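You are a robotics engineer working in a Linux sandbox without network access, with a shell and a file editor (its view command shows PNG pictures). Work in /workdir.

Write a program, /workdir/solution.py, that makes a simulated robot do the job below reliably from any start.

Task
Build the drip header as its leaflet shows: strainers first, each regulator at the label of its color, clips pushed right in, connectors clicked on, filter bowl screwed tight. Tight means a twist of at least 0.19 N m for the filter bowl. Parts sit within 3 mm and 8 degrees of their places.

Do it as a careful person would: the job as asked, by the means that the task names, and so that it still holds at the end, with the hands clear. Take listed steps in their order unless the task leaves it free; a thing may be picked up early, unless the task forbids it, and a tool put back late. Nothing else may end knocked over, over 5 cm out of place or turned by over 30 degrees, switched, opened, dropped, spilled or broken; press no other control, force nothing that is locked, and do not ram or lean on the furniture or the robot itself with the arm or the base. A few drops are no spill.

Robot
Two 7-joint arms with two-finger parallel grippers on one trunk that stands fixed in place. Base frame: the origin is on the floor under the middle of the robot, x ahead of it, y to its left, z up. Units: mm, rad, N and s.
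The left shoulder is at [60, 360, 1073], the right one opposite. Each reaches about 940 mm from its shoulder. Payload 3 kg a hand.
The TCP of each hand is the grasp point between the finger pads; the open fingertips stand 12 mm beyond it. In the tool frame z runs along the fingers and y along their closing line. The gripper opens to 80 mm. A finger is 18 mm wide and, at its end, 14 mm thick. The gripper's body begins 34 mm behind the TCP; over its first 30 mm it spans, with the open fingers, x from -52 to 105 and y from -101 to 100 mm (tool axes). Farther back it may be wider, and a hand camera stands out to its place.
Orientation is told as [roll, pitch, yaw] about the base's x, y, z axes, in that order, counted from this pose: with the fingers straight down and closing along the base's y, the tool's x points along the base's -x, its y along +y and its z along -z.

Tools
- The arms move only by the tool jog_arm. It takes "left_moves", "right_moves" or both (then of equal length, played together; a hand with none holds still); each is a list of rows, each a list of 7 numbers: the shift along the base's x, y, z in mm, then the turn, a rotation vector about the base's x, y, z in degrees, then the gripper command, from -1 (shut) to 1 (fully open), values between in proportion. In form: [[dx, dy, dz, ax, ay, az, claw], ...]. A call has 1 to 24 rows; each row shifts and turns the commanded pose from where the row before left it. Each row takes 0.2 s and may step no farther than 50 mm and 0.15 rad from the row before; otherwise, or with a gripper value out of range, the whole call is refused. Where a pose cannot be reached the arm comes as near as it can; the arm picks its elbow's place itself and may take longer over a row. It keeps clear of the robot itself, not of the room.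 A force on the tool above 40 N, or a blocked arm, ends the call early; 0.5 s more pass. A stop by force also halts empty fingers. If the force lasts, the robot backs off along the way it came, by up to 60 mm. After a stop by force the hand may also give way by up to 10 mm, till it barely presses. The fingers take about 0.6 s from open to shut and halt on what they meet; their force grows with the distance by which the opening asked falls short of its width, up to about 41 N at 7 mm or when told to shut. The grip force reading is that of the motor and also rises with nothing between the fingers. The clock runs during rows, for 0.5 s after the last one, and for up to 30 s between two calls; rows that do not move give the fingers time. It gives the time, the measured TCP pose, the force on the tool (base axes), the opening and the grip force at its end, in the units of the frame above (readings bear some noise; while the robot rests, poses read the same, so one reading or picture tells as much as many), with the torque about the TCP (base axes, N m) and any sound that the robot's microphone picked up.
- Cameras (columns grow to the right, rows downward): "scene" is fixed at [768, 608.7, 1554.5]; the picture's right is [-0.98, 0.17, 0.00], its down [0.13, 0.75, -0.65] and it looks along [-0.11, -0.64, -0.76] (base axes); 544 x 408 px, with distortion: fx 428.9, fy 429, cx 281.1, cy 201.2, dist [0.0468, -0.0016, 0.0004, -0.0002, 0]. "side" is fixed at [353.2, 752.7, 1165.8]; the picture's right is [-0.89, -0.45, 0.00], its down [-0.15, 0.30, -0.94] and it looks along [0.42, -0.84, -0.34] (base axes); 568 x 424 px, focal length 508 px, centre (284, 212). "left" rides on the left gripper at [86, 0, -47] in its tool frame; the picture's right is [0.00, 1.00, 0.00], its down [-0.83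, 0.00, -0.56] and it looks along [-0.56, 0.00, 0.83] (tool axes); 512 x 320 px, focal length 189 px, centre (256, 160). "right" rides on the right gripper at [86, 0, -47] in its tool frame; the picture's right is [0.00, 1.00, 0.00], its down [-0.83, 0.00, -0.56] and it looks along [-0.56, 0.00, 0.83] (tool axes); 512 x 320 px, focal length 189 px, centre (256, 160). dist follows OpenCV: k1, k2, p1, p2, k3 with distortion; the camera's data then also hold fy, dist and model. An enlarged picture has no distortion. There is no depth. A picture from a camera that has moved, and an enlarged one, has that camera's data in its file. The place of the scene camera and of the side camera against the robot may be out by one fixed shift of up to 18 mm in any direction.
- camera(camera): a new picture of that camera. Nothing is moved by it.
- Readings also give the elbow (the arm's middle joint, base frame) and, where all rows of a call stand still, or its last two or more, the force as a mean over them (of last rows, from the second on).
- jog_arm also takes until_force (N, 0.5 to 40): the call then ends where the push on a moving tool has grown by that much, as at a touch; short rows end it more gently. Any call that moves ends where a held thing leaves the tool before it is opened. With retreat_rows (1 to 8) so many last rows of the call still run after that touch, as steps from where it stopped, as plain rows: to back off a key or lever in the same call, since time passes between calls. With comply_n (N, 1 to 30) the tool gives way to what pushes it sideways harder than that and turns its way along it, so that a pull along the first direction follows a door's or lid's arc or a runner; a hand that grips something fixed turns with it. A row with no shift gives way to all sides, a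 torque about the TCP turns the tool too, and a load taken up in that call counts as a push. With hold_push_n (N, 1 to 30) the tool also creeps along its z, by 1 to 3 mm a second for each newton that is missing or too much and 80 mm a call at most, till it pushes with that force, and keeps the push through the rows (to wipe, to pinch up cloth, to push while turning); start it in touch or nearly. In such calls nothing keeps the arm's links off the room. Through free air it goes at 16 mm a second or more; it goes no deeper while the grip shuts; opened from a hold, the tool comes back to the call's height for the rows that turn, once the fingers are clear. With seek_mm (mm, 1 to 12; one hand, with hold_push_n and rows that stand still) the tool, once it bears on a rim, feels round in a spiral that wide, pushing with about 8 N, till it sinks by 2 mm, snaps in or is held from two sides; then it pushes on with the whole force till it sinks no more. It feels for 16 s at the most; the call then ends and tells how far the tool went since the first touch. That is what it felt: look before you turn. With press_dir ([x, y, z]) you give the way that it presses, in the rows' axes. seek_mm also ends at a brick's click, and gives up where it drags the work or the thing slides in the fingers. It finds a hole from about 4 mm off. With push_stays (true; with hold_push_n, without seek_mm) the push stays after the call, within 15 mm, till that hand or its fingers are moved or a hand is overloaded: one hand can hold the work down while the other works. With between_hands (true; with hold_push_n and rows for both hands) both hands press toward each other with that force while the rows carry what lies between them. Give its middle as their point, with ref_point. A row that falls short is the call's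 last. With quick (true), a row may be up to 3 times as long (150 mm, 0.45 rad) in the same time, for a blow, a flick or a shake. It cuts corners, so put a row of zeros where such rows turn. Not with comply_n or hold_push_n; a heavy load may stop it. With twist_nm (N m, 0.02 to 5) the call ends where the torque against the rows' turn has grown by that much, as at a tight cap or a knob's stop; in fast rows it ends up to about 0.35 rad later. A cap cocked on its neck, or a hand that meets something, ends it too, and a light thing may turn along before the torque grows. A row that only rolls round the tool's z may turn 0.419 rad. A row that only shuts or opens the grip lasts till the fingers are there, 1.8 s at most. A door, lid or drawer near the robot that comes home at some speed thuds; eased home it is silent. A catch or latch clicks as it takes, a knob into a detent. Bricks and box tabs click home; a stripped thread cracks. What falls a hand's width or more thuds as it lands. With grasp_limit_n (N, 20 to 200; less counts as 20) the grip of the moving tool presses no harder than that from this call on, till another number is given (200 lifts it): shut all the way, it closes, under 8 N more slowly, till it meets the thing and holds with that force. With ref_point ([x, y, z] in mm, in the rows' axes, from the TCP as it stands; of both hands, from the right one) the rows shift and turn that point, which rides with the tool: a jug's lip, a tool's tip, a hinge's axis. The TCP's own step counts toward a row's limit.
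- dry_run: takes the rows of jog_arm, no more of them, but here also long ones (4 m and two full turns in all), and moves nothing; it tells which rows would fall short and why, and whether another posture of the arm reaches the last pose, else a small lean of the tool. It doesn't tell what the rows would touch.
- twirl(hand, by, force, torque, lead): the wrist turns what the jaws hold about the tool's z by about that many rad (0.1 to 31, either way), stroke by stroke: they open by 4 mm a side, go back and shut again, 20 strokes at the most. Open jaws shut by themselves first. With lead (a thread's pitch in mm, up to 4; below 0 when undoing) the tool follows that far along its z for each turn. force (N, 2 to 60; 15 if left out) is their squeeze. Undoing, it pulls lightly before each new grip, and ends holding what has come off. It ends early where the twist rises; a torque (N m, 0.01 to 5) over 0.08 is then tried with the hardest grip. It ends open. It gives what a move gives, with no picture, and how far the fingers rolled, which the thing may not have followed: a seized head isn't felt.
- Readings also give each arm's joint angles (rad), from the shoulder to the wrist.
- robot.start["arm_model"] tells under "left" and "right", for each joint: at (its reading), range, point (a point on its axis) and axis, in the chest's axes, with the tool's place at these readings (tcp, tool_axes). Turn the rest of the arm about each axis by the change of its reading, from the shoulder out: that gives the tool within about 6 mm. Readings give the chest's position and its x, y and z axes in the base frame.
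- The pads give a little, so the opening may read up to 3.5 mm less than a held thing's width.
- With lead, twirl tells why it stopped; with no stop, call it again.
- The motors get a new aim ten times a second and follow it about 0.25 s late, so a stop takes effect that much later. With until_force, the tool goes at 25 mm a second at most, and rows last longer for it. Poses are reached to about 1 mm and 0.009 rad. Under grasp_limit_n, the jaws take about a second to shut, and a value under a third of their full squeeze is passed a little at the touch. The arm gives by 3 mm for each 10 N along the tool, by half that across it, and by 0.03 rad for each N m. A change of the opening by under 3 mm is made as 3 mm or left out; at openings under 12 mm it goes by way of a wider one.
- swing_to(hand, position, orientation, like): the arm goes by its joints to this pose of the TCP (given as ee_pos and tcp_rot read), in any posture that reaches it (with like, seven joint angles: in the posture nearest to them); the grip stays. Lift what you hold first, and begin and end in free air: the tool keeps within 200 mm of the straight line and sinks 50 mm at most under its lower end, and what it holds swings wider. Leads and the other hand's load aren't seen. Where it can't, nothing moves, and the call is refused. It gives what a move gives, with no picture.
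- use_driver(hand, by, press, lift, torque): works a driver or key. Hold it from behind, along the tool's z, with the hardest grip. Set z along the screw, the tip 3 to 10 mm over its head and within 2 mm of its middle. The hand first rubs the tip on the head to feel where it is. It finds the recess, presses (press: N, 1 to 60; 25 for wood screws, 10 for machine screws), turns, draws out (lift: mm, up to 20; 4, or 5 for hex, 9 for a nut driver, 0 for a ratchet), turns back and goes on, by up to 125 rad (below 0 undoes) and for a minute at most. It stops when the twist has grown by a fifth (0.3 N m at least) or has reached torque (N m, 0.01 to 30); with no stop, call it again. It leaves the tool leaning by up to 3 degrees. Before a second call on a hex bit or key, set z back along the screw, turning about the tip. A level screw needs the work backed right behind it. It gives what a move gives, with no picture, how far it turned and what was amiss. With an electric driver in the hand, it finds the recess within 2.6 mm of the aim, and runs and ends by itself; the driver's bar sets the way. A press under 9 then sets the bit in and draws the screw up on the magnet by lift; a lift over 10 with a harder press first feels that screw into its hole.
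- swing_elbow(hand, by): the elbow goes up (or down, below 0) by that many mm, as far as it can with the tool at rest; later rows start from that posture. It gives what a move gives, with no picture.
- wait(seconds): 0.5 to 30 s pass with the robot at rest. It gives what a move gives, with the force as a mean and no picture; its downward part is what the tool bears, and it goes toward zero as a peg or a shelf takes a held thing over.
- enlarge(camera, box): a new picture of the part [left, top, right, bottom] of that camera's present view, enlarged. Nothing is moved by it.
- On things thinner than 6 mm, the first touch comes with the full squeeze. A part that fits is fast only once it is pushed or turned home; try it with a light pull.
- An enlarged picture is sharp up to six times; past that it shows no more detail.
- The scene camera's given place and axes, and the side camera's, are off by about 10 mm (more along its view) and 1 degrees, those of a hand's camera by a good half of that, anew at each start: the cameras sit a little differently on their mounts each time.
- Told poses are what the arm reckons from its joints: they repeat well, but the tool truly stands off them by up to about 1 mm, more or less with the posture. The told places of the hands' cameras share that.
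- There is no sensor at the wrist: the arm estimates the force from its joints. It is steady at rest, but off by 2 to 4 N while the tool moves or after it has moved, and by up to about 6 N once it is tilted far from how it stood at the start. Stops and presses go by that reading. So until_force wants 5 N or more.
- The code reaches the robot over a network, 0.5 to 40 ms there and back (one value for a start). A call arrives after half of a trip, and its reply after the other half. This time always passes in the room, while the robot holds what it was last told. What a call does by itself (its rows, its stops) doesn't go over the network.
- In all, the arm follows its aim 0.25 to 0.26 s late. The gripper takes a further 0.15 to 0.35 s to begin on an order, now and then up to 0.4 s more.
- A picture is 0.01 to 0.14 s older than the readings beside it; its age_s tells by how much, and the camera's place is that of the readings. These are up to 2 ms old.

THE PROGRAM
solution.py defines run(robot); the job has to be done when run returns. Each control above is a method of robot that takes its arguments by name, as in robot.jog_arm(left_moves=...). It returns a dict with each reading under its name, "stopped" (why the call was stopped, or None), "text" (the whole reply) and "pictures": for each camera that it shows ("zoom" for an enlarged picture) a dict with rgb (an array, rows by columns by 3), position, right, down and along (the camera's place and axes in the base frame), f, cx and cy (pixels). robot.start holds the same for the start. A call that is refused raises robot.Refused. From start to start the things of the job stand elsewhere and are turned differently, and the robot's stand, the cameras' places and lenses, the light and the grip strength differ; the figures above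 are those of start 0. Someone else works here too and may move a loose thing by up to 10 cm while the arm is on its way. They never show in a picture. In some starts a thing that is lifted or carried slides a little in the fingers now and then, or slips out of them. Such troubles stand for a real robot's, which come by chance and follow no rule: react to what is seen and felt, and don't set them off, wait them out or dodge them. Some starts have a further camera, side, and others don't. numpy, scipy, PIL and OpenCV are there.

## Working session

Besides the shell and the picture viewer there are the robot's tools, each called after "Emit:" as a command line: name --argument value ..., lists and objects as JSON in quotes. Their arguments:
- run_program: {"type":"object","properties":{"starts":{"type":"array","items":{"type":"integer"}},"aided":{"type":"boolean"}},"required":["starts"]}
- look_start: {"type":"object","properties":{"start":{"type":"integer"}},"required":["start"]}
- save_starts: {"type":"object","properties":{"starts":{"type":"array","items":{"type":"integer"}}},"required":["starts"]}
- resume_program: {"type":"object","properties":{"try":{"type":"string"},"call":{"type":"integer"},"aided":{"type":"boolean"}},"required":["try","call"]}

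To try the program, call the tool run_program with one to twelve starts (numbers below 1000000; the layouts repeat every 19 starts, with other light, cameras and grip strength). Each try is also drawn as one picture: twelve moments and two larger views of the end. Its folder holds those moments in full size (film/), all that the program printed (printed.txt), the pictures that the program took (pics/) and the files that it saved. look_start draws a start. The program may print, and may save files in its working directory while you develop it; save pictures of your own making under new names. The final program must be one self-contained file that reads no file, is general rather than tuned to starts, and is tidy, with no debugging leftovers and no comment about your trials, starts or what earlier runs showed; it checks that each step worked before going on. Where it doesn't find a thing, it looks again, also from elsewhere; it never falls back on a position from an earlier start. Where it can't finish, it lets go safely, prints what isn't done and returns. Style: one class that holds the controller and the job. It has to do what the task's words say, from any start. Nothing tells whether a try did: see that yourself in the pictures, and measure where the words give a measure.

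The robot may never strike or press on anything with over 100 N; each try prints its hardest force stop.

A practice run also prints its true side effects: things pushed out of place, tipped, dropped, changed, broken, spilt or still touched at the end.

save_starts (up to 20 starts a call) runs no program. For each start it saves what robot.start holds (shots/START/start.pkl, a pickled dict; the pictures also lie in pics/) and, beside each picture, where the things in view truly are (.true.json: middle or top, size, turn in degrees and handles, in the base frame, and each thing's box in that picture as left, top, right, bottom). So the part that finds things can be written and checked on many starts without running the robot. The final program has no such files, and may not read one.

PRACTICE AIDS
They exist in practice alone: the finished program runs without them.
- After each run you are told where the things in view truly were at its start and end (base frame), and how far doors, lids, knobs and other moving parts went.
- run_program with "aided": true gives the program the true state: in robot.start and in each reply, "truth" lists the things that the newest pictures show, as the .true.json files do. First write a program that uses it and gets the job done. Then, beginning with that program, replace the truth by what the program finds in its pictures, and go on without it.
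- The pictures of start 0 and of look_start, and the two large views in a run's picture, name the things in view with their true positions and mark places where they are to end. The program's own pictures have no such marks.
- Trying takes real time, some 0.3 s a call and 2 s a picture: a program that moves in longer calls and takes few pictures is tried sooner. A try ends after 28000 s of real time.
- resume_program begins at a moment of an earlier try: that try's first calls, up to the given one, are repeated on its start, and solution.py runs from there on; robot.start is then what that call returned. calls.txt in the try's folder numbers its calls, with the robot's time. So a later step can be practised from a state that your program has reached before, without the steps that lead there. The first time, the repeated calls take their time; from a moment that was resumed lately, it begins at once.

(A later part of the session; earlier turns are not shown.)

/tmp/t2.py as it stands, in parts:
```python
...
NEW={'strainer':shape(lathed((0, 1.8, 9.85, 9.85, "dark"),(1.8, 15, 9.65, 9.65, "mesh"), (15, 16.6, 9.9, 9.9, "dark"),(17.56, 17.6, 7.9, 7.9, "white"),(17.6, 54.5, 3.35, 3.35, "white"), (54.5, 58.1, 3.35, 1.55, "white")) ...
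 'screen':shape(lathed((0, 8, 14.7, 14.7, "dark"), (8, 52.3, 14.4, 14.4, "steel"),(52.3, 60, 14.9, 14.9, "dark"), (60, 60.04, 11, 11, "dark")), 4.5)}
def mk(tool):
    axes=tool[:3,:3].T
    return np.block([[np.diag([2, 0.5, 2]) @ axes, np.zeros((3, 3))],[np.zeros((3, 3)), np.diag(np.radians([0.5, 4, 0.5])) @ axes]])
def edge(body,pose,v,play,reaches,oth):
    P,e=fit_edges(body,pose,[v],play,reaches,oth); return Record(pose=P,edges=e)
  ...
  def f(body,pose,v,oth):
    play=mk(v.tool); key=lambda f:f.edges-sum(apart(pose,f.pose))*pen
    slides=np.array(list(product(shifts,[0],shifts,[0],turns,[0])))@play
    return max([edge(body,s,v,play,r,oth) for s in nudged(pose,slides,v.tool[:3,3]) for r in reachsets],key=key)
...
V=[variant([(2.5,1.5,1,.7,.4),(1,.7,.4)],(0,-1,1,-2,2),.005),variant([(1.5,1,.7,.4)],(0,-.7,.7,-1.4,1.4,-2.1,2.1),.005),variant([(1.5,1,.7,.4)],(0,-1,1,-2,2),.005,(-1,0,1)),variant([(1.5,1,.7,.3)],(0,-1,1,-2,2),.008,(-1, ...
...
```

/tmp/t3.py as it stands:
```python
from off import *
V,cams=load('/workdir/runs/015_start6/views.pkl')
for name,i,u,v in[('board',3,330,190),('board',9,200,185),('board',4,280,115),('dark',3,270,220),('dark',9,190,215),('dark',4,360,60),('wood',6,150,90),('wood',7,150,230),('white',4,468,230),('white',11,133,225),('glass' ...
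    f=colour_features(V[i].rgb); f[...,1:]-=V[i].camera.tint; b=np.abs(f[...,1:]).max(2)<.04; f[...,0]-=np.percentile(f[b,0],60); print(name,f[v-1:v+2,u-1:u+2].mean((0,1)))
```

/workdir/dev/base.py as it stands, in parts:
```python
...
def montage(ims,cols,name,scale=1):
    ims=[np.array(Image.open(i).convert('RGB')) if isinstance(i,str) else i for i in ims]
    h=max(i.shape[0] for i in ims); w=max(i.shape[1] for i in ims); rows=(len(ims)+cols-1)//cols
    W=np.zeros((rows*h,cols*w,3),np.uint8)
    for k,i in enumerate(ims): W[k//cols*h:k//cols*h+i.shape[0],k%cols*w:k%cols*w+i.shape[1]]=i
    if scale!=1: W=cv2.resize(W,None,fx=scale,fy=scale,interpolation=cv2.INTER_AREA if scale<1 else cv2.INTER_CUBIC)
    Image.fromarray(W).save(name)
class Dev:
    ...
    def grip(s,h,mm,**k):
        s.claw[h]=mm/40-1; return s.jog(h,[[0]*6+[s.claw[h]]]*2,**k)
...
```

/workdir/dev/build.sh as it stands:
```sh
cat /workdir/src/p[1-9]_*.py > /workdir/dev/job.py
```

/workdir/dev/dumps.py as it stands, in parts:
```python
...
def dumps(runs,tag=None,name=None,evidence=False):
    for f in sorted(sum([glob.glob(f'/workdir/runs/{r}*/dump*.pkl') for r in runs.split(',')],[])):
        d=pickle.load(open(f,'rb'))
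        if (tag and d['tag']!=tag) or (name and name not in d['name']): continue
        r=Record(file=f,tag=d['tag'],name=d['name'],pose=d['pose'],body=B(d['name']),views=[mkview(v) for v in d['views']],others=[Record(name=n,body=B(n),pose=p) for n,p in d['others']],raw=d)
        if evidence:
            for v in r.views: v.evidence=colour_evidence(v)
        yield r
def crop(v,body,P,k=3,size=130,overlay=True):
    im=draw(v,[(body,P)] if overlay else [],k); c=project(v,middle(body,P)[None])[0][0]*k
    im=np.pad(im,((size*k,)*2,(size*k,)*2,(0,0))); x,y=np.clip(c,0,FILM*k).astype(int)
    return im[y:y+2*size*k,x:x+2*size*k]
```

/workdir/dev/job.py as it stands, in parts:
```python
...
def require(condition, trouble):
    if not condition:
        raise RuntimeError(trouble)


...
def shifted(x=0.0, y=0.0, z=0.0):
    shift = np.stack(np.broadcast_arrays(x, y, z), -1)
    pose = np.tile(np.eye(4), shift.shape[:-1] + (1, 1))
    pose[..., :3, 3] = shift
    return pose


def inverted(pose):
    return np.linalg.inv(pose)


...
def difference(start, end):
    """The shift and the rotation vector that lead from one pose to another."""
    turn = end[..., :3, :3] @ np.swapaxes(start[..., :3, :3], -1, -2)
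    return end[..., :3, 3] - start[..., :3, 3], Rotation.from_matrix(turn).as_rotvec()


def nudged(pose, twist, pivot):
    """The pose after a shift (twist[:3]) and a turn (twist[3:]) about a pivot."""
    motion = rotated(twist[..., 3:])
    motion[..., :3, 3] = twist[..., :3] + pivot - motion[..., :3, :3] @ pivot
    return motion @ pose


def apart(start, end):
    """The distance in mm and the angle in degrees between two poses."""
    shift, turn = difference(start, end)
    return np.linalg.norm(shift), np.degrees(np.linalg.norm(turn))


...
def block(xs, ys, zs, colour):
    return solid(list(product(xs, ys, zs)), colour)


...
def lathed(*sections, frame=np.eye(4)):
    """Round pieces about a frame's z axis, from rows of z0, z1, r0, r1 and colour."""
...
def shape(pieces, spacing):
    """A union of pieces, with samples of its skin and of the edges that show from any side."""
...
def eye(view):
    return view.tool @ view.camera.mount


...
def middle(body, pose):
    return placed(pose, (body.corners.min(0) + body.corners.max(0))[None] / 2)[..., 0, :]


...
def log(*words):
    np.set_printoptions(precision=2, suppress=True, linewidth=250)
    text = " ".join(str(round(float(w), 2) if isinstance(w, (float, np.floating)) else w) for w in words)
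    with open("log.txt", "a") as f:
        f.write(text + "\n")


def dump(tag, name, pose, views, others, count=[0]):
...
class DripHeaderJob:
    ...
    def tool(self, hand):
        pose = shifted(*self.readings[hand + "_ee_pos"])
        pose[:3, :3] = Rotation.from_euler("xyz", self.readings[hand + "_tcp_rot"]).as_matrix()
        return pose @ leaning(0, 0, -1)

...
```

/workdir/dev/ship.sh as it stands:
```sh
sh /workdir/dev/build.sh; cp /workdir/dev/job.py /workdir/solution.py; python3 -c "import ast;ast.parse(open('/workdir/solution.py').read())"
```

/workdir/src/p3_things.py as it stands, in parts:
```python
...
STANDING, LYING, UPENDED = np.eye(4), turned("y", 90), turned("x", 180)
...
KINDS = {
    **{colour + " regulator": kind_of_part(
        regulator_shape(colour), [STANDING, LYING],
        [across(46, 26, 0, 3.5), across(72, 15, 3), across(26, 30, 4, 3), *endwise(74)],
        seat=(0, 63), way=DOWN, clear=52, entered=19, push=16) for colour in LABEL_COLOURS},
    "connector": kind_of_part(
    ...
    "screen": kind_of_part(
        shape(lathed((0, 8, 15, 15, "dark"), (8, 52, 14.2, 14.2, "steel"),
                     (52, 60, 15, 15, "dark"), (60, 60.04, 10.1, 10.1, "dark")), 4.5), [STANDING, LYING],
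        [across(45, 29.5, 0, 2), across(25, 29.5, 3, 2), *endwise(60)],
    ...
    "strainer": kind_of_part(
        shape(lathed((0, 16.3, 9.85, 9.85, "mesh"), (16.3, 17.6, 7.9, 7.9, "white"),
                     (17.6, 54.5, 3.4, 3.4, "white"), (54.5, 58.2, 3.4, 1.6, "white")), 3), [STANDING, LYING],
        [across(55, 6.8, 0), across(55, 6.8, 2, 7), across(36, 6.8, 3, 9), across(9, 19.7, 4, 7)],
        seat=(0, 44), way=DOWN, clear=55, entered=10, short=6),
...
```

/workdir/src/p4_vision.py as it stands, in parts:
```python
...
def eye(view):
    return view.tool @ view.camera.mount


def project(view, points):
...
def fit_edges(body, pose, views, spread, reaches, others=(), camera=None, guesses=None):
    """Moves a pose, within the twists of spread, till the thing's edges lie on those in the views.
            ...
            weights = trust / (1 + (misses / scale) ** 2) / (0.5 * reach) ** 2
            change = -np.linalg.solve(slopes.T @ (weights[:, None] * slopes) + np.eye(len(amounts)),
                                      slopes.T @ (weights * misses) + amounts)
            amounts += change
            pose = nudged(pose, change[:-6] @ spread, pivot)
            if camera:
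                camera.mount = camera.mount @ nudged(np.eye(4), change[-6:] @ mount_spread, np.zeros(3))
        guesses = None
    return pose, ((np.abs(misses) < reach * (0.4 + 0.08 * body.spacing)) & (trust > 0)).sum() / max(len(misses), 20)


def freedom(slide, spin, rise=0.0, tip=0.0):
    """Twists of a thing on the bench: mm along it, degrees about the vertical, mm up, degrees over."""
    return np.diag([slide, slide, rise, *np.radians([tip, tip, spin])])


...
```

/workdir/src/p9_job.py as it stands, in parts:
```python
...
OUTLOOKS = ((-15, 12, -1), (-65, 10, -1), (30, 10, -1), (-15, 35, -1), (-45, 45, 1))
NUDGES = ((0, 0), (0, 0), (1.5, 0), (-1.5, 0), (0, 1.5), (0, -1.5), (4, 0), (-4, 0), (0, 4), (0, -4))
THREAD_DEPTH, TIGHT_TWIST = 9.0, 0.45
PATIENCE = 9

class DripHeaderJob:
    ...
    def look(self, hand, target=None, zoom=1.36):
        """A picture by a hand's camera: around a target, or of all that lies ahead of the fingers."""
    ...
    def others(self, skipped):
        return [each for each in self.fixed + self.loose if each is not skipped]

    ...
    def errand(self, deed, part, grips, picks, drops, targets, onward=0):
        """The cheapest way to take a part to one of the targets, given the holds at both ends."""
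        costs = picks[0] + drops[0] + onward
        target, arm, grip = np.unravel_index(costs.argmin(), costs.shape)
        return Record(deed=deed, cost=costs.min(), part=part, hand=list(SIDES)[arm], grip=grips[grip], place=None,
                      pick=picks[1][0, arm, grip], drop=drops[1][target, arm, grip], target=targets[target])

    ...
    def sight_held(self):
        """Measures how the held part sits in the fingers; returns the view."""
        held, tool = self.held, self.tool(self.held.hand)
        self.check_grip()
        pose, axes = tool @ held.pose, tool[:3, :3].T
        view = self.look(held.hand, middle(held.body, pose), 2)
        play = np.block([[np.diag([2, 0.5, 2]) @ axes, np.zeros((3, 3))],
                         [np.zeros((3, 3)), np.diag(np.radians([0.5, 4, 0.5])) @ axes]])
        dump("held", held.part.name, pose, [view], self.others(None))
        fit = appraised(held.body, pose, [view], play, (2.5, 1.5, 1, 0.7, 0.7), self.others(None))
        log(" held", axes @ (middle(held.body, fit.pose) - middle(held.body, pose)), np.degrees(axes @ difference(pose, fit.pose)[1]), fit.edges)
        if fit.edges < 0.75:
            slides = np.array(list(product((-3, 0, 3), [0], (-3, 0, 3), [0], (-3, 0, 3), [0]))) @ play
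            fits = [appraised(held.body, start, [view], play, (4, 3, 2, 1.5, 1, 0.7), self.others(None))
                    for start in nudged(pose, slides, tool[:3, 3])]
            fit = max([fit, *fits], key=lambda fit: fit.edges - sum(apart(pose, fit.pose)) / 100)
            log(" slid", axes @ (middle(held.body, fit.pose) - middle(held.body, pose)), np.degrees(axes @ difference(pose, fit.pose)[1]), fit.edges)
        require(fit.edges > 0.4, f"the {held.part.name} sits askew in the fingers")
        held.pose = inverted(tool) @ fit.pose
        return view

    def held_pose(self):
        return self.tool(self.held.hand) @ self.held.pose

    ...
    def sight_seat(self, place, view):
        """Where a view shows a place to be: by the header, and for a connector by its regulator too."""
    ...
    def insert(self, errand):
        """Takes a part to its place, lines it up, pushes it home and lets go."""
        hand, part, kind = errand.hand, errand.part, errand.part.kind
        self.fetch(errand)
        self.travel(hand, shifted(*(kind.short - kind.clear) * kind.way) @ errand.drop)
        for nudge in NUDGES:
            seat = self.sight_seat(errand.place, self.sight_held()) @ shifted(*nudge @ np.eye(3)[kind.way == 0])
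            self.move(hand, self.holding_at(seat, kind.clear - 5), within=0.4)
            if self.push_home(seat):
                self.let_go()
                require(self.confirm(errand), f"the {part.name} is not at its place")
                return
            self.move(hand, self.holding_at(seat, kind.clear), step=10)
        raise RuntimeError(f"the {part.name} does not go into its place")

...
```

```bash
cd /workdir && python3 - <<'E'
s=open('/tmp/t2.py').read()
a=s.index("def one")
s=s[:a]+'''
R=[d for d in dumps('022,028','held',name)]
first=[];last=None
for d in R:
    k=(d.file[:-7],int(d.file[-7:-4]))
    if not(last and last[0]==k[0] and last[1]==k[1]-1): first.append(d)
    last=k
R=first
def one(i):
    d=R[i]; v=d.views[0]; nb=NEW.get(name,d.body); play=mk(v.tool)
    ref=edge(nb,d.pose,v,play*np.r_[1,1,1,1,.2,1][:,None],(2,1,.7,.4),d.others)
    fit=V[2](nb,d.pose,v,d.others)
    return ref,fit
with Pool(2) as p: O=p.map(one,range(len(R)))
ims=[]
for d,(ref,fit) in zip(R,O):
    v=d.views[0]; ax=v.tool[:3,:3].T; nb=NEW.get(name,d.body)
    e=np.hypot(*(inverted(ref.pose)@fit.pose)[:2,3])
    print(d.file[14:],round(abs((inverted(eye(v))@ref.pose)[2,2]),2),*[f"| {ax@(middle(nb,f.pose)-middle(nb,d.pose))} {np.degrees(ax@difference(d.pose,f.pose)[1])[1]:.1f} {f.edges:.2f}" for f in(ref,fit)],'***' if e>1.2 else '')
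    if e>1.2: ims+=[cv2.resize(crop(v,nb,f.pose,4,100),(600,600)) for f in(ref,fit)]
montage(ims[:12],4,'/tmp/a.png')
'''
open('/tmp/t3.py','w').write(s)
E
time dev/py /tmp/t3.py strainer 1
```

```text
022_start20/dump002.pkl 1.0 | [ 0.09  0.3  -0.18] 0.1 0.73 | [ 0.38  0.27 -0.34] -0.2 0.74 
022_start20/dump005.pkl 0.17 | [ 0.33 -0.06  0.41] 0.3 0.70 | [-1.26  0.01  1.72] -3.0 0.76 ***
022_start20/dump008.pkl 1.0 | [ 1.96  0.2  -0.83] 0.0 0.71 | [ 1.39  0.22 -0.36] 0.3 0.74 
022_start20/dump011.pkl 1.0 | [-0.43  0.44  0.05] -0.3 0.77 | [-0.49  0.45  0.03] -0.4 0.78 
022_start24/dump002.pkl 1.0 | [-0.54 -0.24  0.65] 0.0 0.78 | [-0.56 -0.24  0.67] 0.1 0.78 
022_start24/dump005.pkl 1.0 | [-0.35 -0.59  0.11] -0.0 0.75 | [-0.43 -0.59  0.18] 0.1 0.78 
022_start24/dump008.pkl 1.0 | [-0.74 -0.12  0.59] 0.2 0.77 | [-1.73 -0.05  1.43] 0.6 0.80 
022_start24/dump011.pkl 1.0 | [-0.45 -0.28  0.57] 0.2 0.71 | [-0.47 -0.27  0.59] 0.2 0.71 
022_start28/dump002.pkl 1.0 | [-0.42  0.08  0.06] 0.1 0.69 | [ 0.17 -0.    0.49] -3.6 0.77 
022_start28/dump005.pkl 1.0 | [-0.32  0.56  0.1 ] 0.1 0.75 | [ 0.77  0.49 -0.68] -0.2 0.75 
022_start28/dump008.pkl 1.0 | [ 0.52  0.21 -0.51] 0.1 0.75 | [ 0.58  0.21 -0.44] 0.0 0.77 
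022_start28/dump011.pkl 1.0 | [ 1.77  0.33 -0.28] 0.4 0.79 | [ 1.68  0.33 -0.19] 0.5 0.79 
022_start31/dump002.pkl 1.0 | [ 1.73 -0.2  -0.92] -0.2 0.78 | [ 2.32 -0.17 -1.35] -0.4 0.79 
022_start31/dump006.pkl 1.0 | [-1.18 -0.21  1.05] 0.4 0.63 | [ 0.28 -0.1   0.03] -0.2 0.76 
022_start31/dump009.pkl 1.0 | [ 0.09  0.04 -0.13] 0.4 0.76 | [ 1.04  0.11 -0.85] 0.2 0.79 
022_start31/dump012.pkl 1.0 | [-0.13 -0.44 -0.1 ] 0.3 0.77 | [ 1.47 -0.21 -0.15] -4.3 0.81 
022_start33/dump002.pkl 1.0 | [-0.97  0.76  0.9 ] 0.7 0.62 | [ 1.27  0.61 -0.91] -0.0 0.71 
022_start33/dump006.pkl 0.21 | [-1.3   0.7   2.32] -1.8 0.75 | [-1.5   0.72  2.56] -3.6 0.79 ***
022_start33/dump009.pkl 1.0 | [ 0.58 -0.03 -0.56] -0.1 0.70 | [ 0.15 -0.03 -0.25] 0.1 0.72 
022_start33/dump012.pkl 1.0 | [ 0.79 -0.05 -0.93] -0.0 0.84 | [ 0.79 -0.05 -0.93] -0.0 0.84 
022_start33/dump014.pkl 1.0 | [-0.11  0.17 -0.  ] 0.1 0.73 | [ 0.51  0.14 -0.49] -0.1 0.74 
022_start53/dump002.pkl 1.0 | [-0.15  0.35  0.03] 0.2 0.66 | [-0.95  0.3   0.55] 0.7 0.69 
022_start53/dump005.pkl 1.0 | [-0.22  0.52  0.07] -0.6 0.68 | [-1.03  0.51  0.65] -0.3 0.71 
022_start53/dump008.pkl 1.0 | [ 0.37  0.28 -0.47] 0.1 0.70 | [ 0.73  0.28 -0.63] -0.3 0.71 
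022_start53/dump011.pkl 1.0 | [-0.59  0.08 -0.02] 0.2 0.63 | [ 0.22  0.1  -0.6 ] -0.0 0.65 
028_start29/dump002.pkl 1.0 | [ 1.18  0.1  -0.15] 0.8 0.73 | [0.67 0.06 0.33] 1.2 0.77 
028_start29/dump005.pkl 1.0 | [ 0.06 -0.3   0.05] 0.3 0.74 | [ 0.23 -0.31 -0.07] 0.3 0.75 
028_start29/dump008.pkl 1.0 | [-0.87 -0.09  1.57] -0.6 0.76 | [-1.33 -0.12  1.95] -0.4 0.75 
028_start29/dump011.pkl 1.0 | [-0.88 -0.24  1.  ] -0.5 0.46 | [ 1.07 -0.6   2.45] 0.7 0.70 ***
028_start39/dump002.pkl 1.0 | [-0.36  0.31  0.27] -0.1 0.74 | [-0.39  0.3   0.3 ] -0.0 0.75 
028_start39/dump006.pkl 1.0 | [0.05 0.92 0.36] -0.2 0.72 | [0.23 0.91 0.24] -0.2 0.72 
028_start39/dump009.pkl 0.16 | [-0.39  0.5   0.51] 1.4 0.64 | [-2.39  0.54  2.15] -2.8 0.73 ***
028_start39/dump012.pkl 1.0 | [-0.67  0.29 -0.32] -0.5 0.71 | [-0.45  0.28 -0.47] -0.6 0.74 
028_start43/dump002.pkl 1.0 | [ 0.02 -0.24  0.36] -0.1 0.63 | [ 0.89 -0.22 -0.41] -0.1 0.69 
028_start43/dump005.pkl 1.0 | [-0.3  -0.55  0.43] -0.0 0.67 | [ 0.62 -0.49 -0.34] -0.2 0.70 
028_start43/dump008.pkl 1.0 | [-0.64 -0.65  0.5 ] 0.6 0.61 | [-1.43 -0.65  1.04] 1.2 0.64 
028_start43/dump011.pkl 1.0 | [-1.42 -0.66  0.17] 0.6 0.71 | [-1.76 -0.67  0.38] 0.8 0.73 
028_start45/dump002.pkl 1.0 | [-0.01 -0.15  0.03] 0.1 0.73 | [ 0.43 -0.14 -0.21] -0.3 0.74 
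028_start45/dump005.pkl 1.0 | [ 0.52 -0.13 -0.13] -0.2 0.72 | [-0.17 -0.15  0.41] 0.1 0.73 
028_start45/dump008.pkl 0.17 | [-0.46 -0.04  0.16] 0.7 0.61 | [-1.82 -0.02  1.46] -2.8 0.73 ***
028_start45/dump020.pkl 1.0 | [ 0.26  0.83 -0.42] 0.2 0.72 | [ 0.2   0.82 -0.38] 0.2 0.72 
028_start45/dump023.pkl 1.0 | [ 0.09  0.31 -0.56] 0.1 0.76 | [ 0.09  0.31 -0.57] 0.1 0.76 
028_start52/dump002.pkl 1.0 | [-0.72  0.23  0.64] 0.5 0.69 | [-0.96  0.23  0.87] 0.5 0.71 
028_start52/dump005.pkl 0.16 | [ 0.07 -0.43  0.26] 1.4 0.76 | [ 0.15 -0.42  0.16] 1.8 0.78 
028_start52/dump008.pkl 1.0 | [0.09 0.36 0.01] 0.0 0.73 | [ 0.55  0.34 -0.31] -0.0 0.75 
028_start52/dump011.pkl 1.0 | [ 0.88  0.24 -0.59] -0.5 0.83 | [ 0.78  0.25 -0.53] -0.5 0.84 
028_start52/dump013.pkl 1.0 | [-0.68 -0.54  1.1 ] 0.6 0.61 | [-0.64 -0.52  1.39] -0.8 0.68 
028_start72/dump002.pkl 1.0 | [ 0.97 -0.86  0.1 ] 0.3 0.73 | [ 0.42 -0.85  0.67] 0.1 0.76 
028_start72/dump005.pkl 1.0 | [ 1.14  0.07 -0.32] 0.2 0.82 | [ 1.05  0.08 -0.25] 0.2 0.83 
028_start72/dump008.pkl 1.0 | [ 2.01  0.18 -0.38] 0.4 0.80 | [ 1.76  0.19 -0.1 ] 0.7 0.80 
028_start72/dump011.pkl 1.0 | [ 0.79  0.14 -0.06] 0.1 0.76 | [-0.04  0.2   0.59] 0.4 0.77 
real	0m32.605s
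user	0m57.341s
sys	0m0.364s
```

View /tmp/a.png

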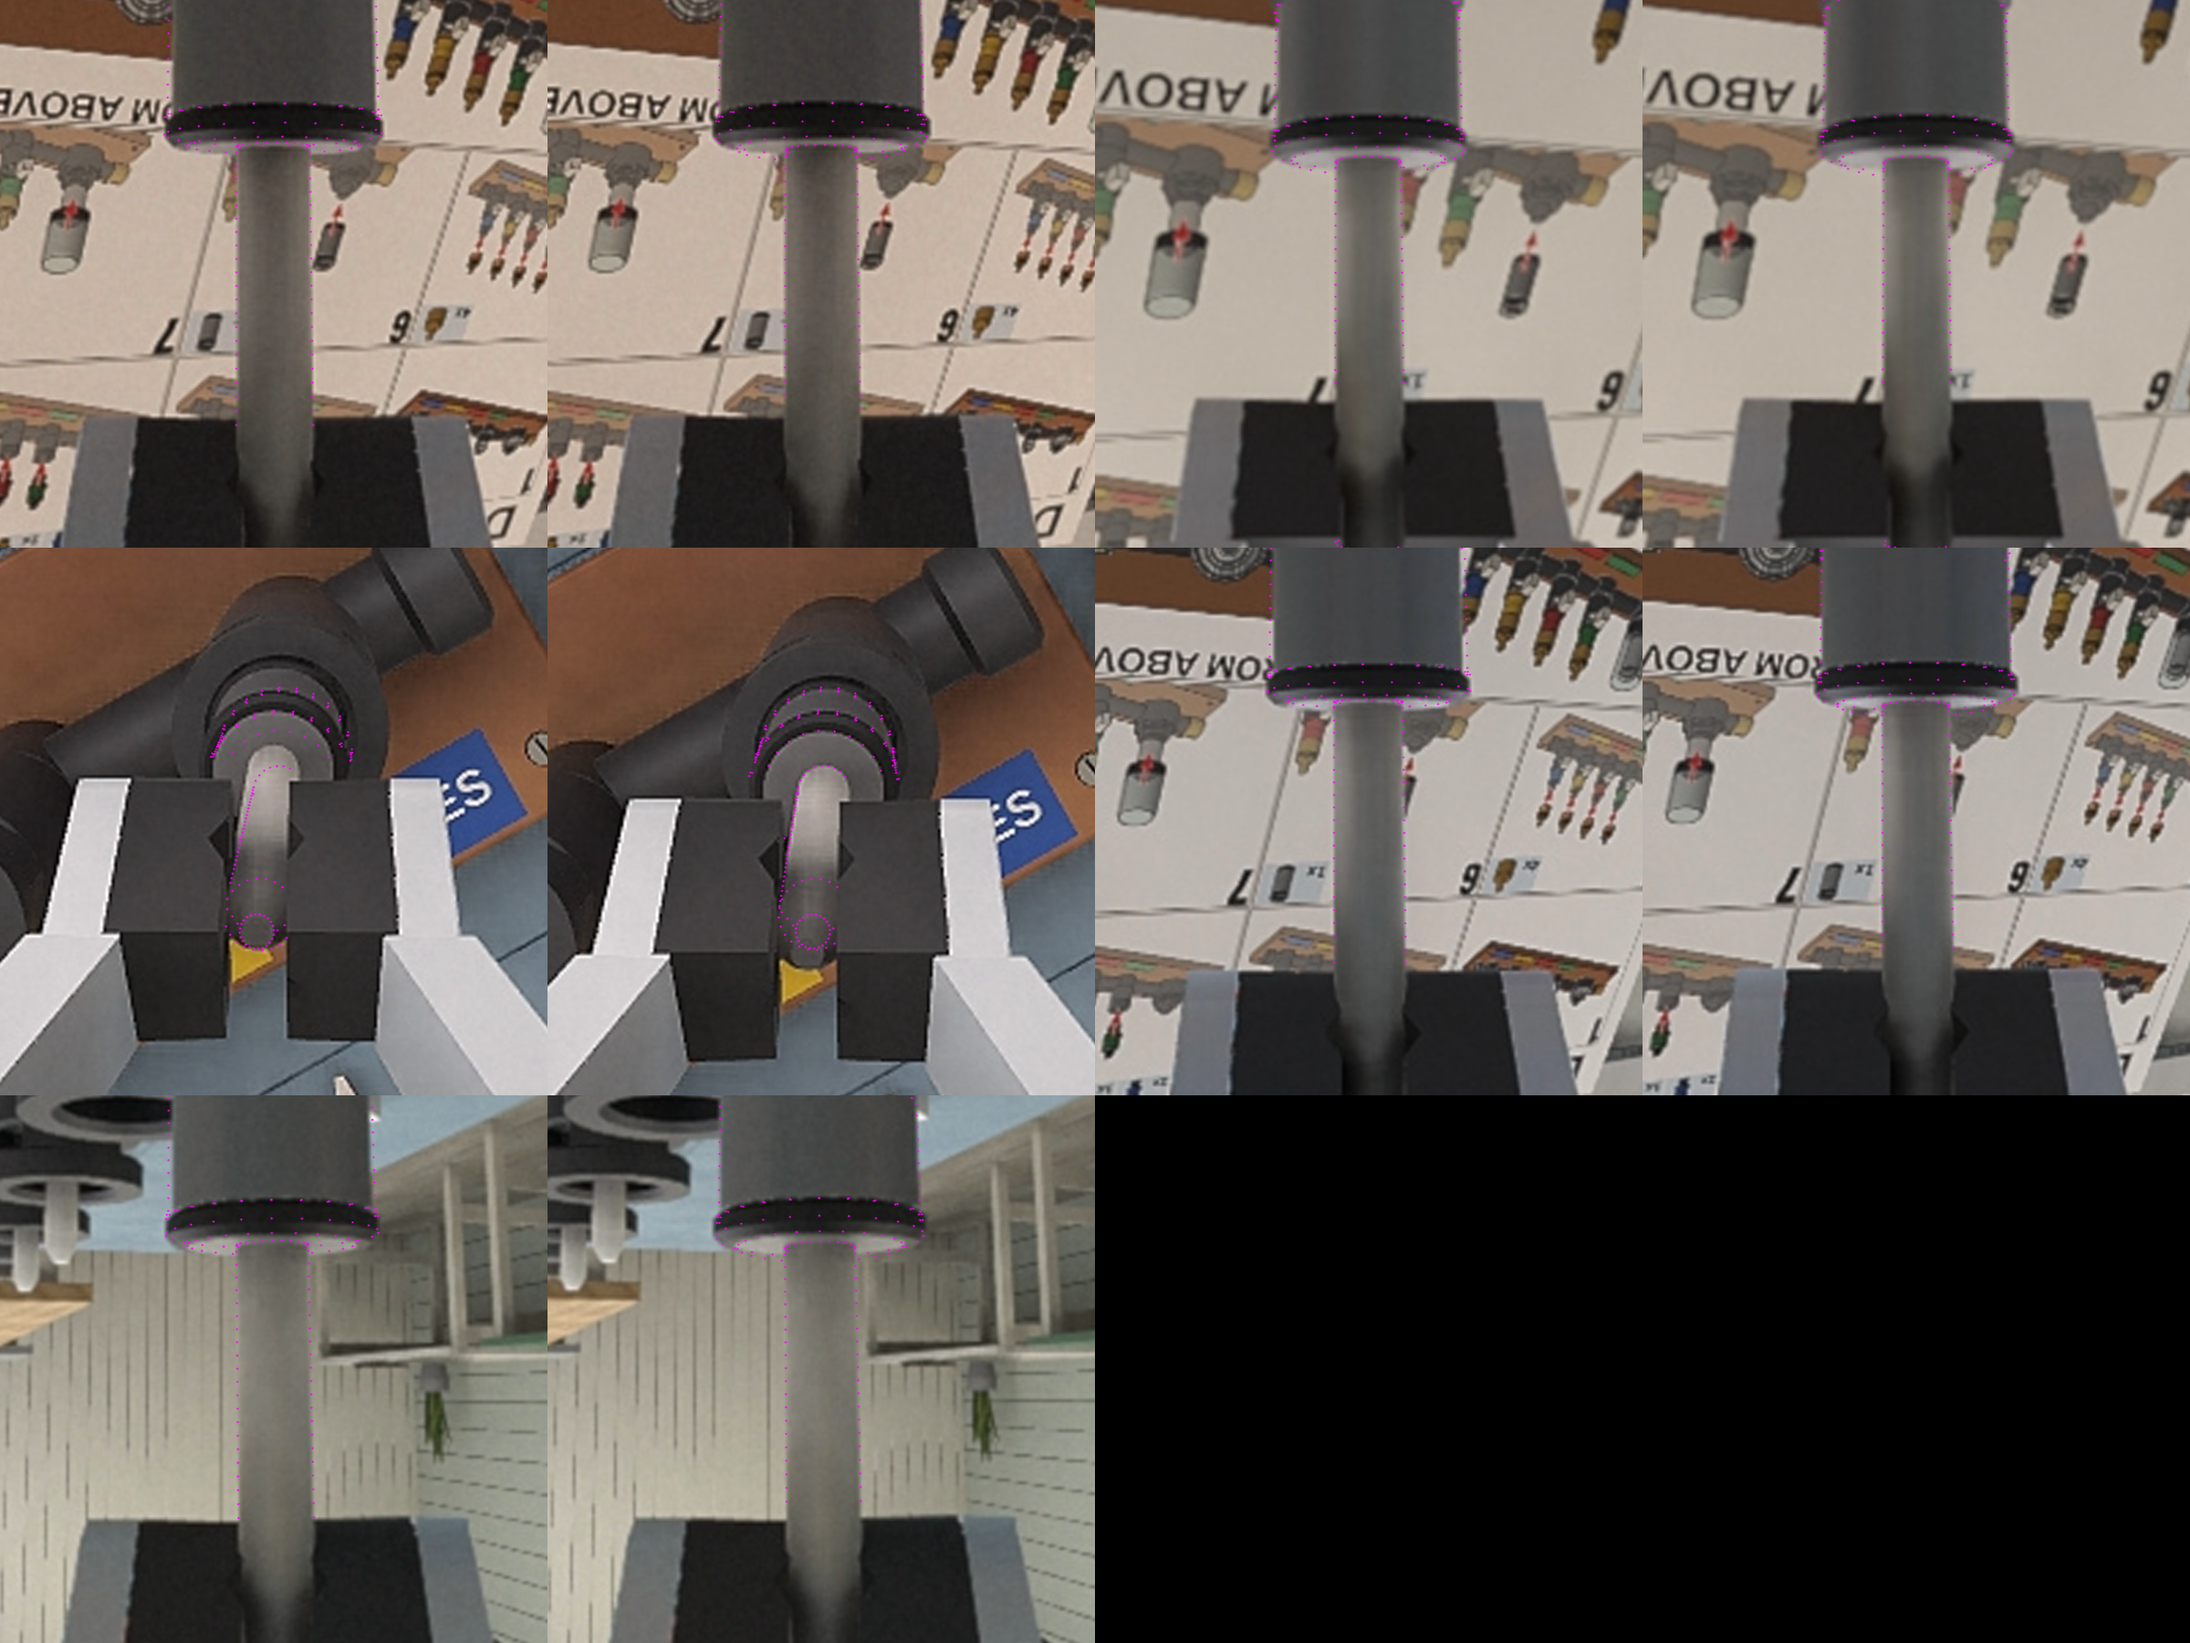

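```bash
cd /workdir && sed -i 's/(0, 1.8, 9.85, 9.85, "dark"),(1.8, 15, 9.65, 9.65, "mesh"), (15, 16.6, 9.9, 9.9, "dark")/(0, 1.8, 9.85, 9.85, "dark"),(1.8, 14.8, 9.33, 9.33, "mesh"), (14.8, 16.6, 9.9, 9.9, "dark")/; s/(17.6, 54.5, 3.35, 3.35/(17.6, 54.5, 3.3, 3.3/' /tmp/t3.py && sed -i 's/^    print(d.file/    if e>.8 or abs((inverted(eye(v))@ref.pose)[2,2])<.5 and name=="strainer" or apart(d.pose,fit.pose)[1]>2.5: print(d.file/' /tmp/t3.py && for n in regulator clip connector screen bowl strainer; do echo $n; dev/py /tmp/t3.py $n 1 2>&1 | grep -v "^ \|Traceback\|Error"; done
```

```text
regulator
022_start31/dump028.pkl 0.56 | [ 4.23  0.08 -0.55] 0.2 0.58 | [-2.04  0.02  1.51] -2.8 0.86 
clip
022_start31/dump041.pkl 0.99 | [ 1.27 -0.47 -0.37] 1.8 0.83 | [ 1.05 -0.46 -0.23] 3.0 0.86 
028_start29/dump044.pkl 1.0 | [-1.79  0.25  2.09] -0.7 0.87 | [-1.46  0.23  2.08] -2.7 0.93 
028_start43/dump034.pkl 1.0 | [-2.66 -0.05  2.77] -0.8 0.76 | [-2.09  0.    2.69] -4.0 0.89 
028_start45/dump046.pkl 0.98 | [0.17 0.84 0.27] 0.3 0.80 | [-0.64  0.86  0.5 ] 4.2 0.90 
028_start52/dump040.pkl 1.0 | [-1.27  0.23  1.53] -1.0 0.83 | [-1.08  0.24  1.4 ] -2.6 0.92 
connector
022_start20/dump047.pkl 0.17 | [ 1.17  0.13 -0.46] 0.3 0.53 | [ 2.39 -0.54 -1.45] 0.3 0.56 ***
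022_start28/dump046.pkl 0.17 | [0.96 0.06 0.75] 0.7 0.54 | [-0.97 -0.03  2.37] 1.7 0.77 ***
022_start28/dump049.pkl 0.01 | [-0.4  -0.09  0.72] 0.0 0.74 | [-0.48 -0.08  0.77] -3.3 0.78 
022_start28/dump051.pkl 0.17 | [ 1.21 -0.15  0.05] 0.8 0.68 | [-0.1  -0.09  1.21] 1.1 0.78 ***
022_start31/dump052.pkl 0.03 | [ 0.2  -0.09  1.21] 0.0 0.70 | [-0.64 -0.16  1.96] 0.7 0.78 
022_start53/dump051.pkl 0.0 | [0.04 0.58 0.2 ] 0.0 0.87 | [0.04 0.59 0.2 ] 4.3 0.89 
022_start53/dump053.pkl 0.17 | [-0.87 -0.07  0.76] 0.9 0.65 | [-1.39 -0.19  1.71] 2.7 0.77 
028_start52/dump053.pkl 0.01 | [ 1.6   0.13 -0.23] -0.4 0.55 | [-1.75 -0.13  2.36] 1.0 0.82 ***
028_start52/dump059.pkl 0.0 | [ 0.59 -0.85  1.38] 0.0 0.86 | [ 0.58 -0.84  1.39] -3.7 0.88 
screen
028_start43/dump055.pkl 1.0 | [ 2.9  -0.29 -1.66] 0.6 0.39 | [ 2.2  -0.37  0.8 ] -2.7 0.85 
bowl
022_start53/dump063.pkl 0.19 | [ 1.28  0.15 -1.06] -0.2 0.88 | [ 1.24 -0.17 -2.55] -2.7 0.96 
028_start29/dump062.pkl 1.0 | [ 0.52  0.29 -0.28] -1.2 0.69 | [-0.65  0.06  1.79] -0.2 0.76 
028_start45/dump069.pkl 1.0 | [-0.82  0.11  1.32] -0.5 0.72 | [-0.8   0.48  2.23] 0.4 0.75 ***
028_start52/dump073.pkl 0.21 | [ 0.26 -0.31 -0.37] -1.4 0.85 | [ 0.05 -0.35 -0.61] -2.7 0.93 
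strainer
022_start20/dump005.pkl 0.16 | [ 0.37 -0.02  0.24] 1.1 0.74 | [-0.38  0.01  0.81] 0.2 0.78 ***
022_start33/dump006.pkl 0.2 | [-0.3   0.69  0.92] -0.9 0.65 | [-1.31  0.7   2.27] -2.2 0.76 ***
028_start29/dump011.pkl 1.0 | [-0.74 -0.3   0.93] -0.5 0.51 | [ 1.82 -0.71  1.11] 3.1 0.71 ***
028_start39/dump009.pkl 0.15 | [-0.37  0.44  0.35] 2.1 0.65 | [-1.85  0.5   1.56] -0.6 0.72 ***
028_start45/dump008.pkl 0.17 | [-0.61 -0.03  0.18] 1.0 0.69 | [-1.15 -0.01  0.68] 0.0 0.74 ***
028_start52/dump005.pkl 0.15 | [ 0.14 -0.44  0.11] 2.1 0.80 | [ 0.21 -0.45  0.03] 2.4 0.81 
```

```bash
cd /workdir && python3 - <<'E'
p='src/p3_things.py'; s=open(p).read()
s=s.replace('''        shape(lathed((0, 16.3, 9.85, 9.85, "mesh"), (16.3, 17.6, 7.9, 7.9, "white"),
                     (17.6, 54.5, 3.4, 3.4, "white"), (54.5, 58.2, 3.4, 1.6, "white")), 3), [STANDING, LYING],
''','''        shape(lathed((0, 1.8, 9.85, 9.85, "mesh"), (1.8, 14.8, 9.33, 9.33, "mesh"), (14.8, 16.6, 9.9, 9.9, "mesh"),
                     (17.56, 17.6, 7.9, 7.9, "white"), (17.6, 54.5, 3.33, 3.33, "white"),
                     (54.5, 58.1, 3.33, 1.55, "white")), 3), [STANDING, LYING],
''')
s=s.replace('''        shape(lathed((0, 8, 15, 15, "dark"), (8, 52, 14.2, 14.2, "steel"),
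                     (52, 60, 15, 15, "dark"), (60, 60.04, 10.1, 10.1, "dark")), 4.5), [STANDING, LYING],''','''        shape(lathed((0, 8, 14.8, 14.8, "dark"), (8, 52.3, 14.35, 14.35, "steel"),
                     (52.3, 60, 14.9, 14.9, "dark"), (60, 60.04, 11, 11, "dark")), 4.5), [STANDING, LYING],''')
open(p,'w').write(s)
p='src/p4_vision.py'; s=open(p).read()
s=s.replace('''    return pose, ((np.abs(misses) < reach * (0.4 + 0.08 * body.spacing)) & (trust > 0)).sum() / max(len(misses), 20)
''','''    met = (np.abs(misses) < reaches[-1] * (0.4 + 0.08 * body.spacing)) & (trust > 0)
    return pose, met.sum() / max(len(met), 20)
''')
s=s.replace('''def freedom(slide''','''def fit_held(body, pose, view, others):
    """The pose of a part between the fingers, where it may have slid, and the share of its edges that were found."""
    axes, fits = view.tool[:3, :3].T, []
    play = np.block([[np.diag([2, 0.5, 2]) @ axes, np.zeros((3, 3))],
                     [np.zeros((3, 3)), np.diag(np.radians([0.5, 4, 0.5])) @ axes]])
    slides = np.r_[np.zeros((1, 6)), np.random.default_rng(0).normal(size=(40, 6)) * (1, 0, 1, 0, 1, 0)] @ play
    for scale in (1, 2.5):
        fits += [fit_edges(body, start, [view], play, (1.6 * scale, 1.5, 1, 0.7, 0.4), others)
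                 for start in nudged(pose, scale * slides, view.tool[:3, 3])]
        best = max(fits, key=lambda fit: fit[1] - sum(apart(pose, fit[0])) / 80)
        if best[1] > 0.62:
            break
    return best


def freedom(slide''')
open(p,'w').write(s)
p='src/p9_job.py'; s=open(p).read()
a=s.index("        pose, axes = tool @ held.pose, tool[:3, :3].T"); b=s.index("        return view\n\n    def held_pose")
s=s[:a]+'''        view = self.look(held.hand, middle(held.body, self.held_pose()), 2)
        dump("held", held.part.name, self.held_pose(), [view], self.others(None))
        pose, edges = fit_held(held.body, self.held_pose(), view, self.others(None))
        log(" held", tool[:3, :3].T @ (middle(held.body, pose) - middle(held.body, self.held_pose())), np.degrees(tool[:3, :3].T @ difference(self.held_pose(), pose)[1]), edges)
        require(edges > 0.3, f"the {held.part.name} sits askew in the fingers")
        held.pose = inverted(tool) @ pose
'''+s[b:]
s=s.replace('''NUDGES = ((0, 0), (0, 0), (1.5, 0), (-1.5, 0), (0, 1.5), (0, -1.5), (4, 0), (-4, 0), (0, 4), (0, -4))''','''NUDGES = ((0, 0), (0, 0), (1.5, 0), (-1.5, 0), (3, 0), (-3, 0), (0, 1.5), (0, -1.5), (4.5, 0), (-4.5, 0))''')
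s=s.replace('''            seat = self.sight_seat(errand.place, self.sight_held()) @ shifted(*nudge @ np.eye(3)[kind.way == 0])
''','''            seat = shifted(*sideways @ nudge) @ self.sight_seat(errand.place, self.sight_held())
''')
s=s.replace('''        for nudge in NUDGES:
''','''        sideways = (errand.drop @ inverted(errand.grip.pose))[:3, :3][:, kind.way == 0]
        for nudge in NUDGES:
''')
s=s.replace("PATIENCE = 9","PATIENCE = 15")
open(p,'w').write(s)
E
grep -n "reaches\|, 0.7)" src/p9_job.py src/p4_vision.py | cut -c1-170; sh dev/build.sh; cat > /tmp/t.py <<'E'
from dumps import *
from multiprocessing import Pool
name=sys.argv[1]
R=[d for d in dumps('022,028','held',name)]
first=[];last=None
for d in R:
    k=(d.file[:-7],int(d.file[-7:-4]))
    if not(last and last[0]==k[0] and last[1]==k[1]-1): first.append(d)
    last=k
R=first[::int(sys.argv[2])]
def one(i):
    d=R[i]; v=d.views[0]; rng=np.random.default_rng(i); axes=v.tool[:3,:3].T
    play=np.block([[np.diag([2, 0.5, 2]) @ axes, np.zeros((3, 3))],[np.zeros((3, 3)), np.diag(np.radians([0.5, 4, 0.5])) @ axes]])
    t=time.time(); ref,e0=fit_held(d.body,d.pose,v,d.others); t=time.time()-t
    err=lambda P:np.hypot(*(inverted(ref)@P)[:3,3][KINDS[d.name].way==0])
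    out=[err(d.pose),err(fit_edges(d.body,d.pose,[v],play,(2.5,1.5,1,.7,.7),d.others)[0])]
    for k in (1,2):
        s=nudged(ref,(rng.uniform(-1,1,6)*[1,0,1,0,1.5,0]*k)@play,v.tool[:3,3]); out+=[err(s),err(fit_held(d.body,s,v,d.others)[0])]
    return out+[e0,abs((inverted(eye(v))@ref)[2,2]),t]
with Pool(2) as p: A=np.array(p.map(one,range(len(R))))
print(name,len(A),'cols: asgrasped plain small->fit large->fit edges endon t'); print(' med',np.median(A,0),'min edges',A[:,6].min()); print(' >1.2',(A[:,:6]>1.2).mean(0),'>2.5',(A[:,:6]>2.5).mean(0))
for a in A[A[:,1]>1]: print('   ',a)
E
for n in "strainer 2" "regulator 3" "clip 3" "connector 2" "screen 1" "bowl 1"; do dev/py /tmp/t.py $n; done
```

```text
src/p9_job.py:122:        view.smooth = cv2.GaussianBlur(view.rgb.astype(np.float32), (0, 0), 0.7)
src/p4_vision.py:203:def fit_edges(body, pose, views, spread, reaches, others=(), camera=None, guesses=None):
src/p4_vision.py:211:    for reach in reaches:
src/p4_vision.py:232:    met = (np.abs(misses) < reaches[-1] * (0.4 + 0.08 * body.spacing)) & (trust > 0)
src/p4_vision.py:293:def appraised(body, pose, views, spread, reaches, others):
src/p4_vision.py:295:    pose, edges = fit_edges(body, pose, views, spread, reaches, others)
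strainer 26 cols: asgrasped plain small->fit large->fit edges endon t
 med [0.56 0.11 2.93 0.15 6.47 0.94 0.75 1.   1.29] min edges 0.6416184971098265
 >1.2 [0.04 0.04 0.81 0.08 0.92 0.46] >2.5 [0.04 0.04 0.65 0.08 0.77 0.38]
    [3.26 3.31 3.17 0.61 7.23 1.14 0.64 1.   1.48]
regulator 17 cols: asgrasped plain small->fit large->fit edges endon t
 med [0.34 0.09 2.99 0.08 6.42 0.1  0.83 1.   1.46] min edges 0.7551867219917012
 >1.2 [0.12 0.   0.88 0.   0.82 0.06] >2.5 [0.   0.   0.65 0.   0.71 0.  ]
clip 20 cols: asgrasped plain small->fit large->fit edges endon t
 med [0.53 0.05 1.8  0.07 3.55 0.08 0.86 0.97 0.96] min edges 0.76
 >1.2 [0.15 0.05 0.65 0.05 0.85 0.2 ] >2.5 [0.1  0.   0.25 0.   0.7  0.05]
    [0.58 1.39 1.76 1.93 2.63 3.54 0.77 0.58 0.62]
connector 26 cols: asgrasped plain small->fit large->fit edges endon t
 med [0.81 0.03 1.09 0.03 3.36 0.11 0.77 0.18 1.26] min edges 0.6844919786096256
 >1.2 [0.31 0.04 0.42 0.04 0.85 0.23] >2.5 [0.   0.   0.08 0.   0.65 0.12]
    [2.16 1.39 0.4  0.3  5.44 0.71 0.82 0.   1.29]
screen 11 cols: asgrasped plain small->fit large->fit edges endon t
 med [0.44 0.09 2.46 0.03 6.34 0.06 0.8  1.   1.02] min edges 0.7716049382716049
 >1.2 [0.   0.   0.82 0.   0.73 0.  ] >2.5 [0.   0.   0.45 0.   0.64 0.  ]
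bowl 12 cols: asgrasped plain small->fit large->fit edges endon t
 med [0.84 0.21 3.92 0.5  8.83 0.15 0.93 0.23 0.7 ] min edges 0.7019230769230769
 >1.2 [0.25 0.08 0.75 0.42 1.   0.42] >2.5 [0.08 0.   0.58 0.42 0.75 0.33]
    [0.41 1.09 5.46 5.2  1.75 0.03 0.76 1.   0.91]
    [0.46 1.36 4.48 6.89 9.86 3.32 0.75 1.   0.73]
```

```bash
cd /workdir && sh dev/ship.sh && dev/py dev/stock.py 2>&1 | sed 's/ rack \[[^]]*\]//; s/conne\[[^]]*\] [^ ]* [^ ]*//g' | cut -c1-260
```

```text
0 2 18 [0, 0, 1, 0, 1, 'conn', 1, 1, 'bowl', 0, 1, 0, 1, 0, 1, 1, 0, 1]   
1 2 18 [0, 0, 0, 1, 0, 1, 'conn', 1, 'bowl', 0, 1, 0, 0, 1, 1, 1, 0, 0]     bowl[915. 274. 766.] 0.00 0.70/0.55
2 2 18 [1, 0, 1, 0, 1, 1, 'conn', 1, 'bowl', 1, 0, 1, 0, 1, 1, 1, 1, 1]     strai[574. 259. 770.] 1.00 0.55/0.61 strai[662. 254. 770.] 1.00 0.59/0.58 strai[645. 553. 770.] 1.00 0.55/0.56 strai[670. 430. 769.] 1.00 0.44/0.53
3 2 18 [1, 1, 1, 1, 'conn', 1, 2, 1, 'bowl', 1, 1, 1, 1, 1, 1, 1, 1, 1]   
4 2 18 [0, 0, 0, 0, 1, 0, 1, 'conn', 'bowl', 0, 0, 1, 0, 0, 0, 0, 1, 1]     bowl[811. 199. 766.] 0.00 0.61/0.54 strai[692. 186. 769.] 1.00 0.55/0.61
5 2 18 [1, 0, 0, 0, 1, 'conn', 1, 1, 'bowl', 2, 0, 1, 1, 1, 1, 1, 1, 1] strai[618. 148. 770.] 1.00 0.62/0.62 strai[630. 189. 770.] 1.00 0.61/0.60
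6 2 18 [1, 1, 0, 1, 1, 1, 1, 'conn', 'bowl', 1, 1, 1, 1, 1, 1, 0, 1, 0] red r[ 735. -262.  767.] 0.38 0.80/0.60    
7 2 18 [1, 0, 2, 2, 1, 1, 1, 'conn', 'bowl', 1, 1, 0, 0, 1, 1, 1, 1, 1] yello[ 865. -250.  754.] 0.00 0.71/0.59   
8 2 18 [1, 1, 1, 1, 1, 'conn', 1, 1, 'bowl', 0, 1, 1, 1, 0, 1, 0, 0, 1]    bowl[875. 342. 767.] 0.00 0.54/0.61
9 2 18 [1, 2, 1, 2, 'conn', 1, 1, 1, 'bowl', 3, 2, 2, 2, 2, 2, 2, 2, 2]     clip[663.  72. 746.] 1.00 0.69/0.63 strai[604. 182. 769.] 1.00 0.55/0.62 strai[686. 289. 768.] 1.00 0.61/0.54
10 2 18 [1, 2, 1, 1, 'conn', 1, 1, 1, 'bowl', 1, 1, 1, 1, 1, 1, 0, 0, 0]  strai[621. 182. 769.] 1.00 0.61/0.63 strai[671.  54. 769.] 1.00 0.53/0.62
11 2 18 [1, 1, 1, 1, 1, 1, 0, 'conn', 'bowl', 0, 1, 1, 1, 1, 1, 1, 1, 0]  
12 2 18 [1, 1, 2, 1, 0, 'conn', 1, 0, 'bowl', 1, 1, 1, 1, 1, 1, 0, 1, 1] green[ 872. -180.  777.] 1.00 0.64/0.62 red r[ 773. -117.  780.] 1.00 0.63/0.63 yello[772. -71. 754.] 0.00 0.83/0.60     clip[719.  43. 749.] 1.00 0.77/0.58 strai[634. 412. 769.] 1.00 0.5
13 2 18 [3, 2, 2, 2, 1, 1, 1, 'conn', 'bowl', 1, 1, 1, 1, 1, 1, 1, 1, 0]  strai[579. 133. 769.] 1.00 0.55/0.62 strai[632. 155. 769.] 1.00 0.59/0.57
14 2 18 [2, 2, 2, 1, 1, 1, 0, 'conn', 'bowl', 1, 1, 1, 1, 1, 1, 1, 1, 1] blue [ 839. -422.  777.] 1.00 0.73/0.63     bowl[867. 299. 765.] 0.00 0.47/0.58 clip[758. 193. 749.] 1.00 0.83/0.59 strai[749. 128. 769.] 1.00 0.65/0.59 strai[767. 314. 769.] 1.00 0.62/0.
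15 2 18 [2, 1, 2, 1, 1, 1, 0, 'conn', 'bowl', 1, 2, 1, 2, 1, 1, 1, 1, 1]   
16 2 18 [1, 2, 0, 1, 1, 2, 1, 'conn', 'bowl', 1, 1, 0, 1, 1, 1, 1, 1, 1] bowl[846. 273. 768.] 0.00 0.40/0.51
17 2 18 [1, 1, 1, 1, 0, 0, 'conn', 1, 'bowl', 0, 1, 1, 1, 1, 1, 1, 1, 1]  strai[670. 186. 769.] 1.00 0.62/0.62 strai[675. 425. 768.] 1.00 0.52/0.61
18 2 18 [3, 2, 2, 2, 2, 2, 'conn', 1, 'bowl', 1, 1, 0, 1, 2, 1, 1, 1, 0]    bowl[901. 158. 765.] 0.00 0.49/0.62 strai[644. 286. 768.] 1.00 0.50/0.60 strai[618. 128. 770.] 1.00 0.57/0.49 strai[684. 172. 770.] 1.00 0.49/0.51 strai[667. 114. 769.] 1.00 0.52/0.38
```

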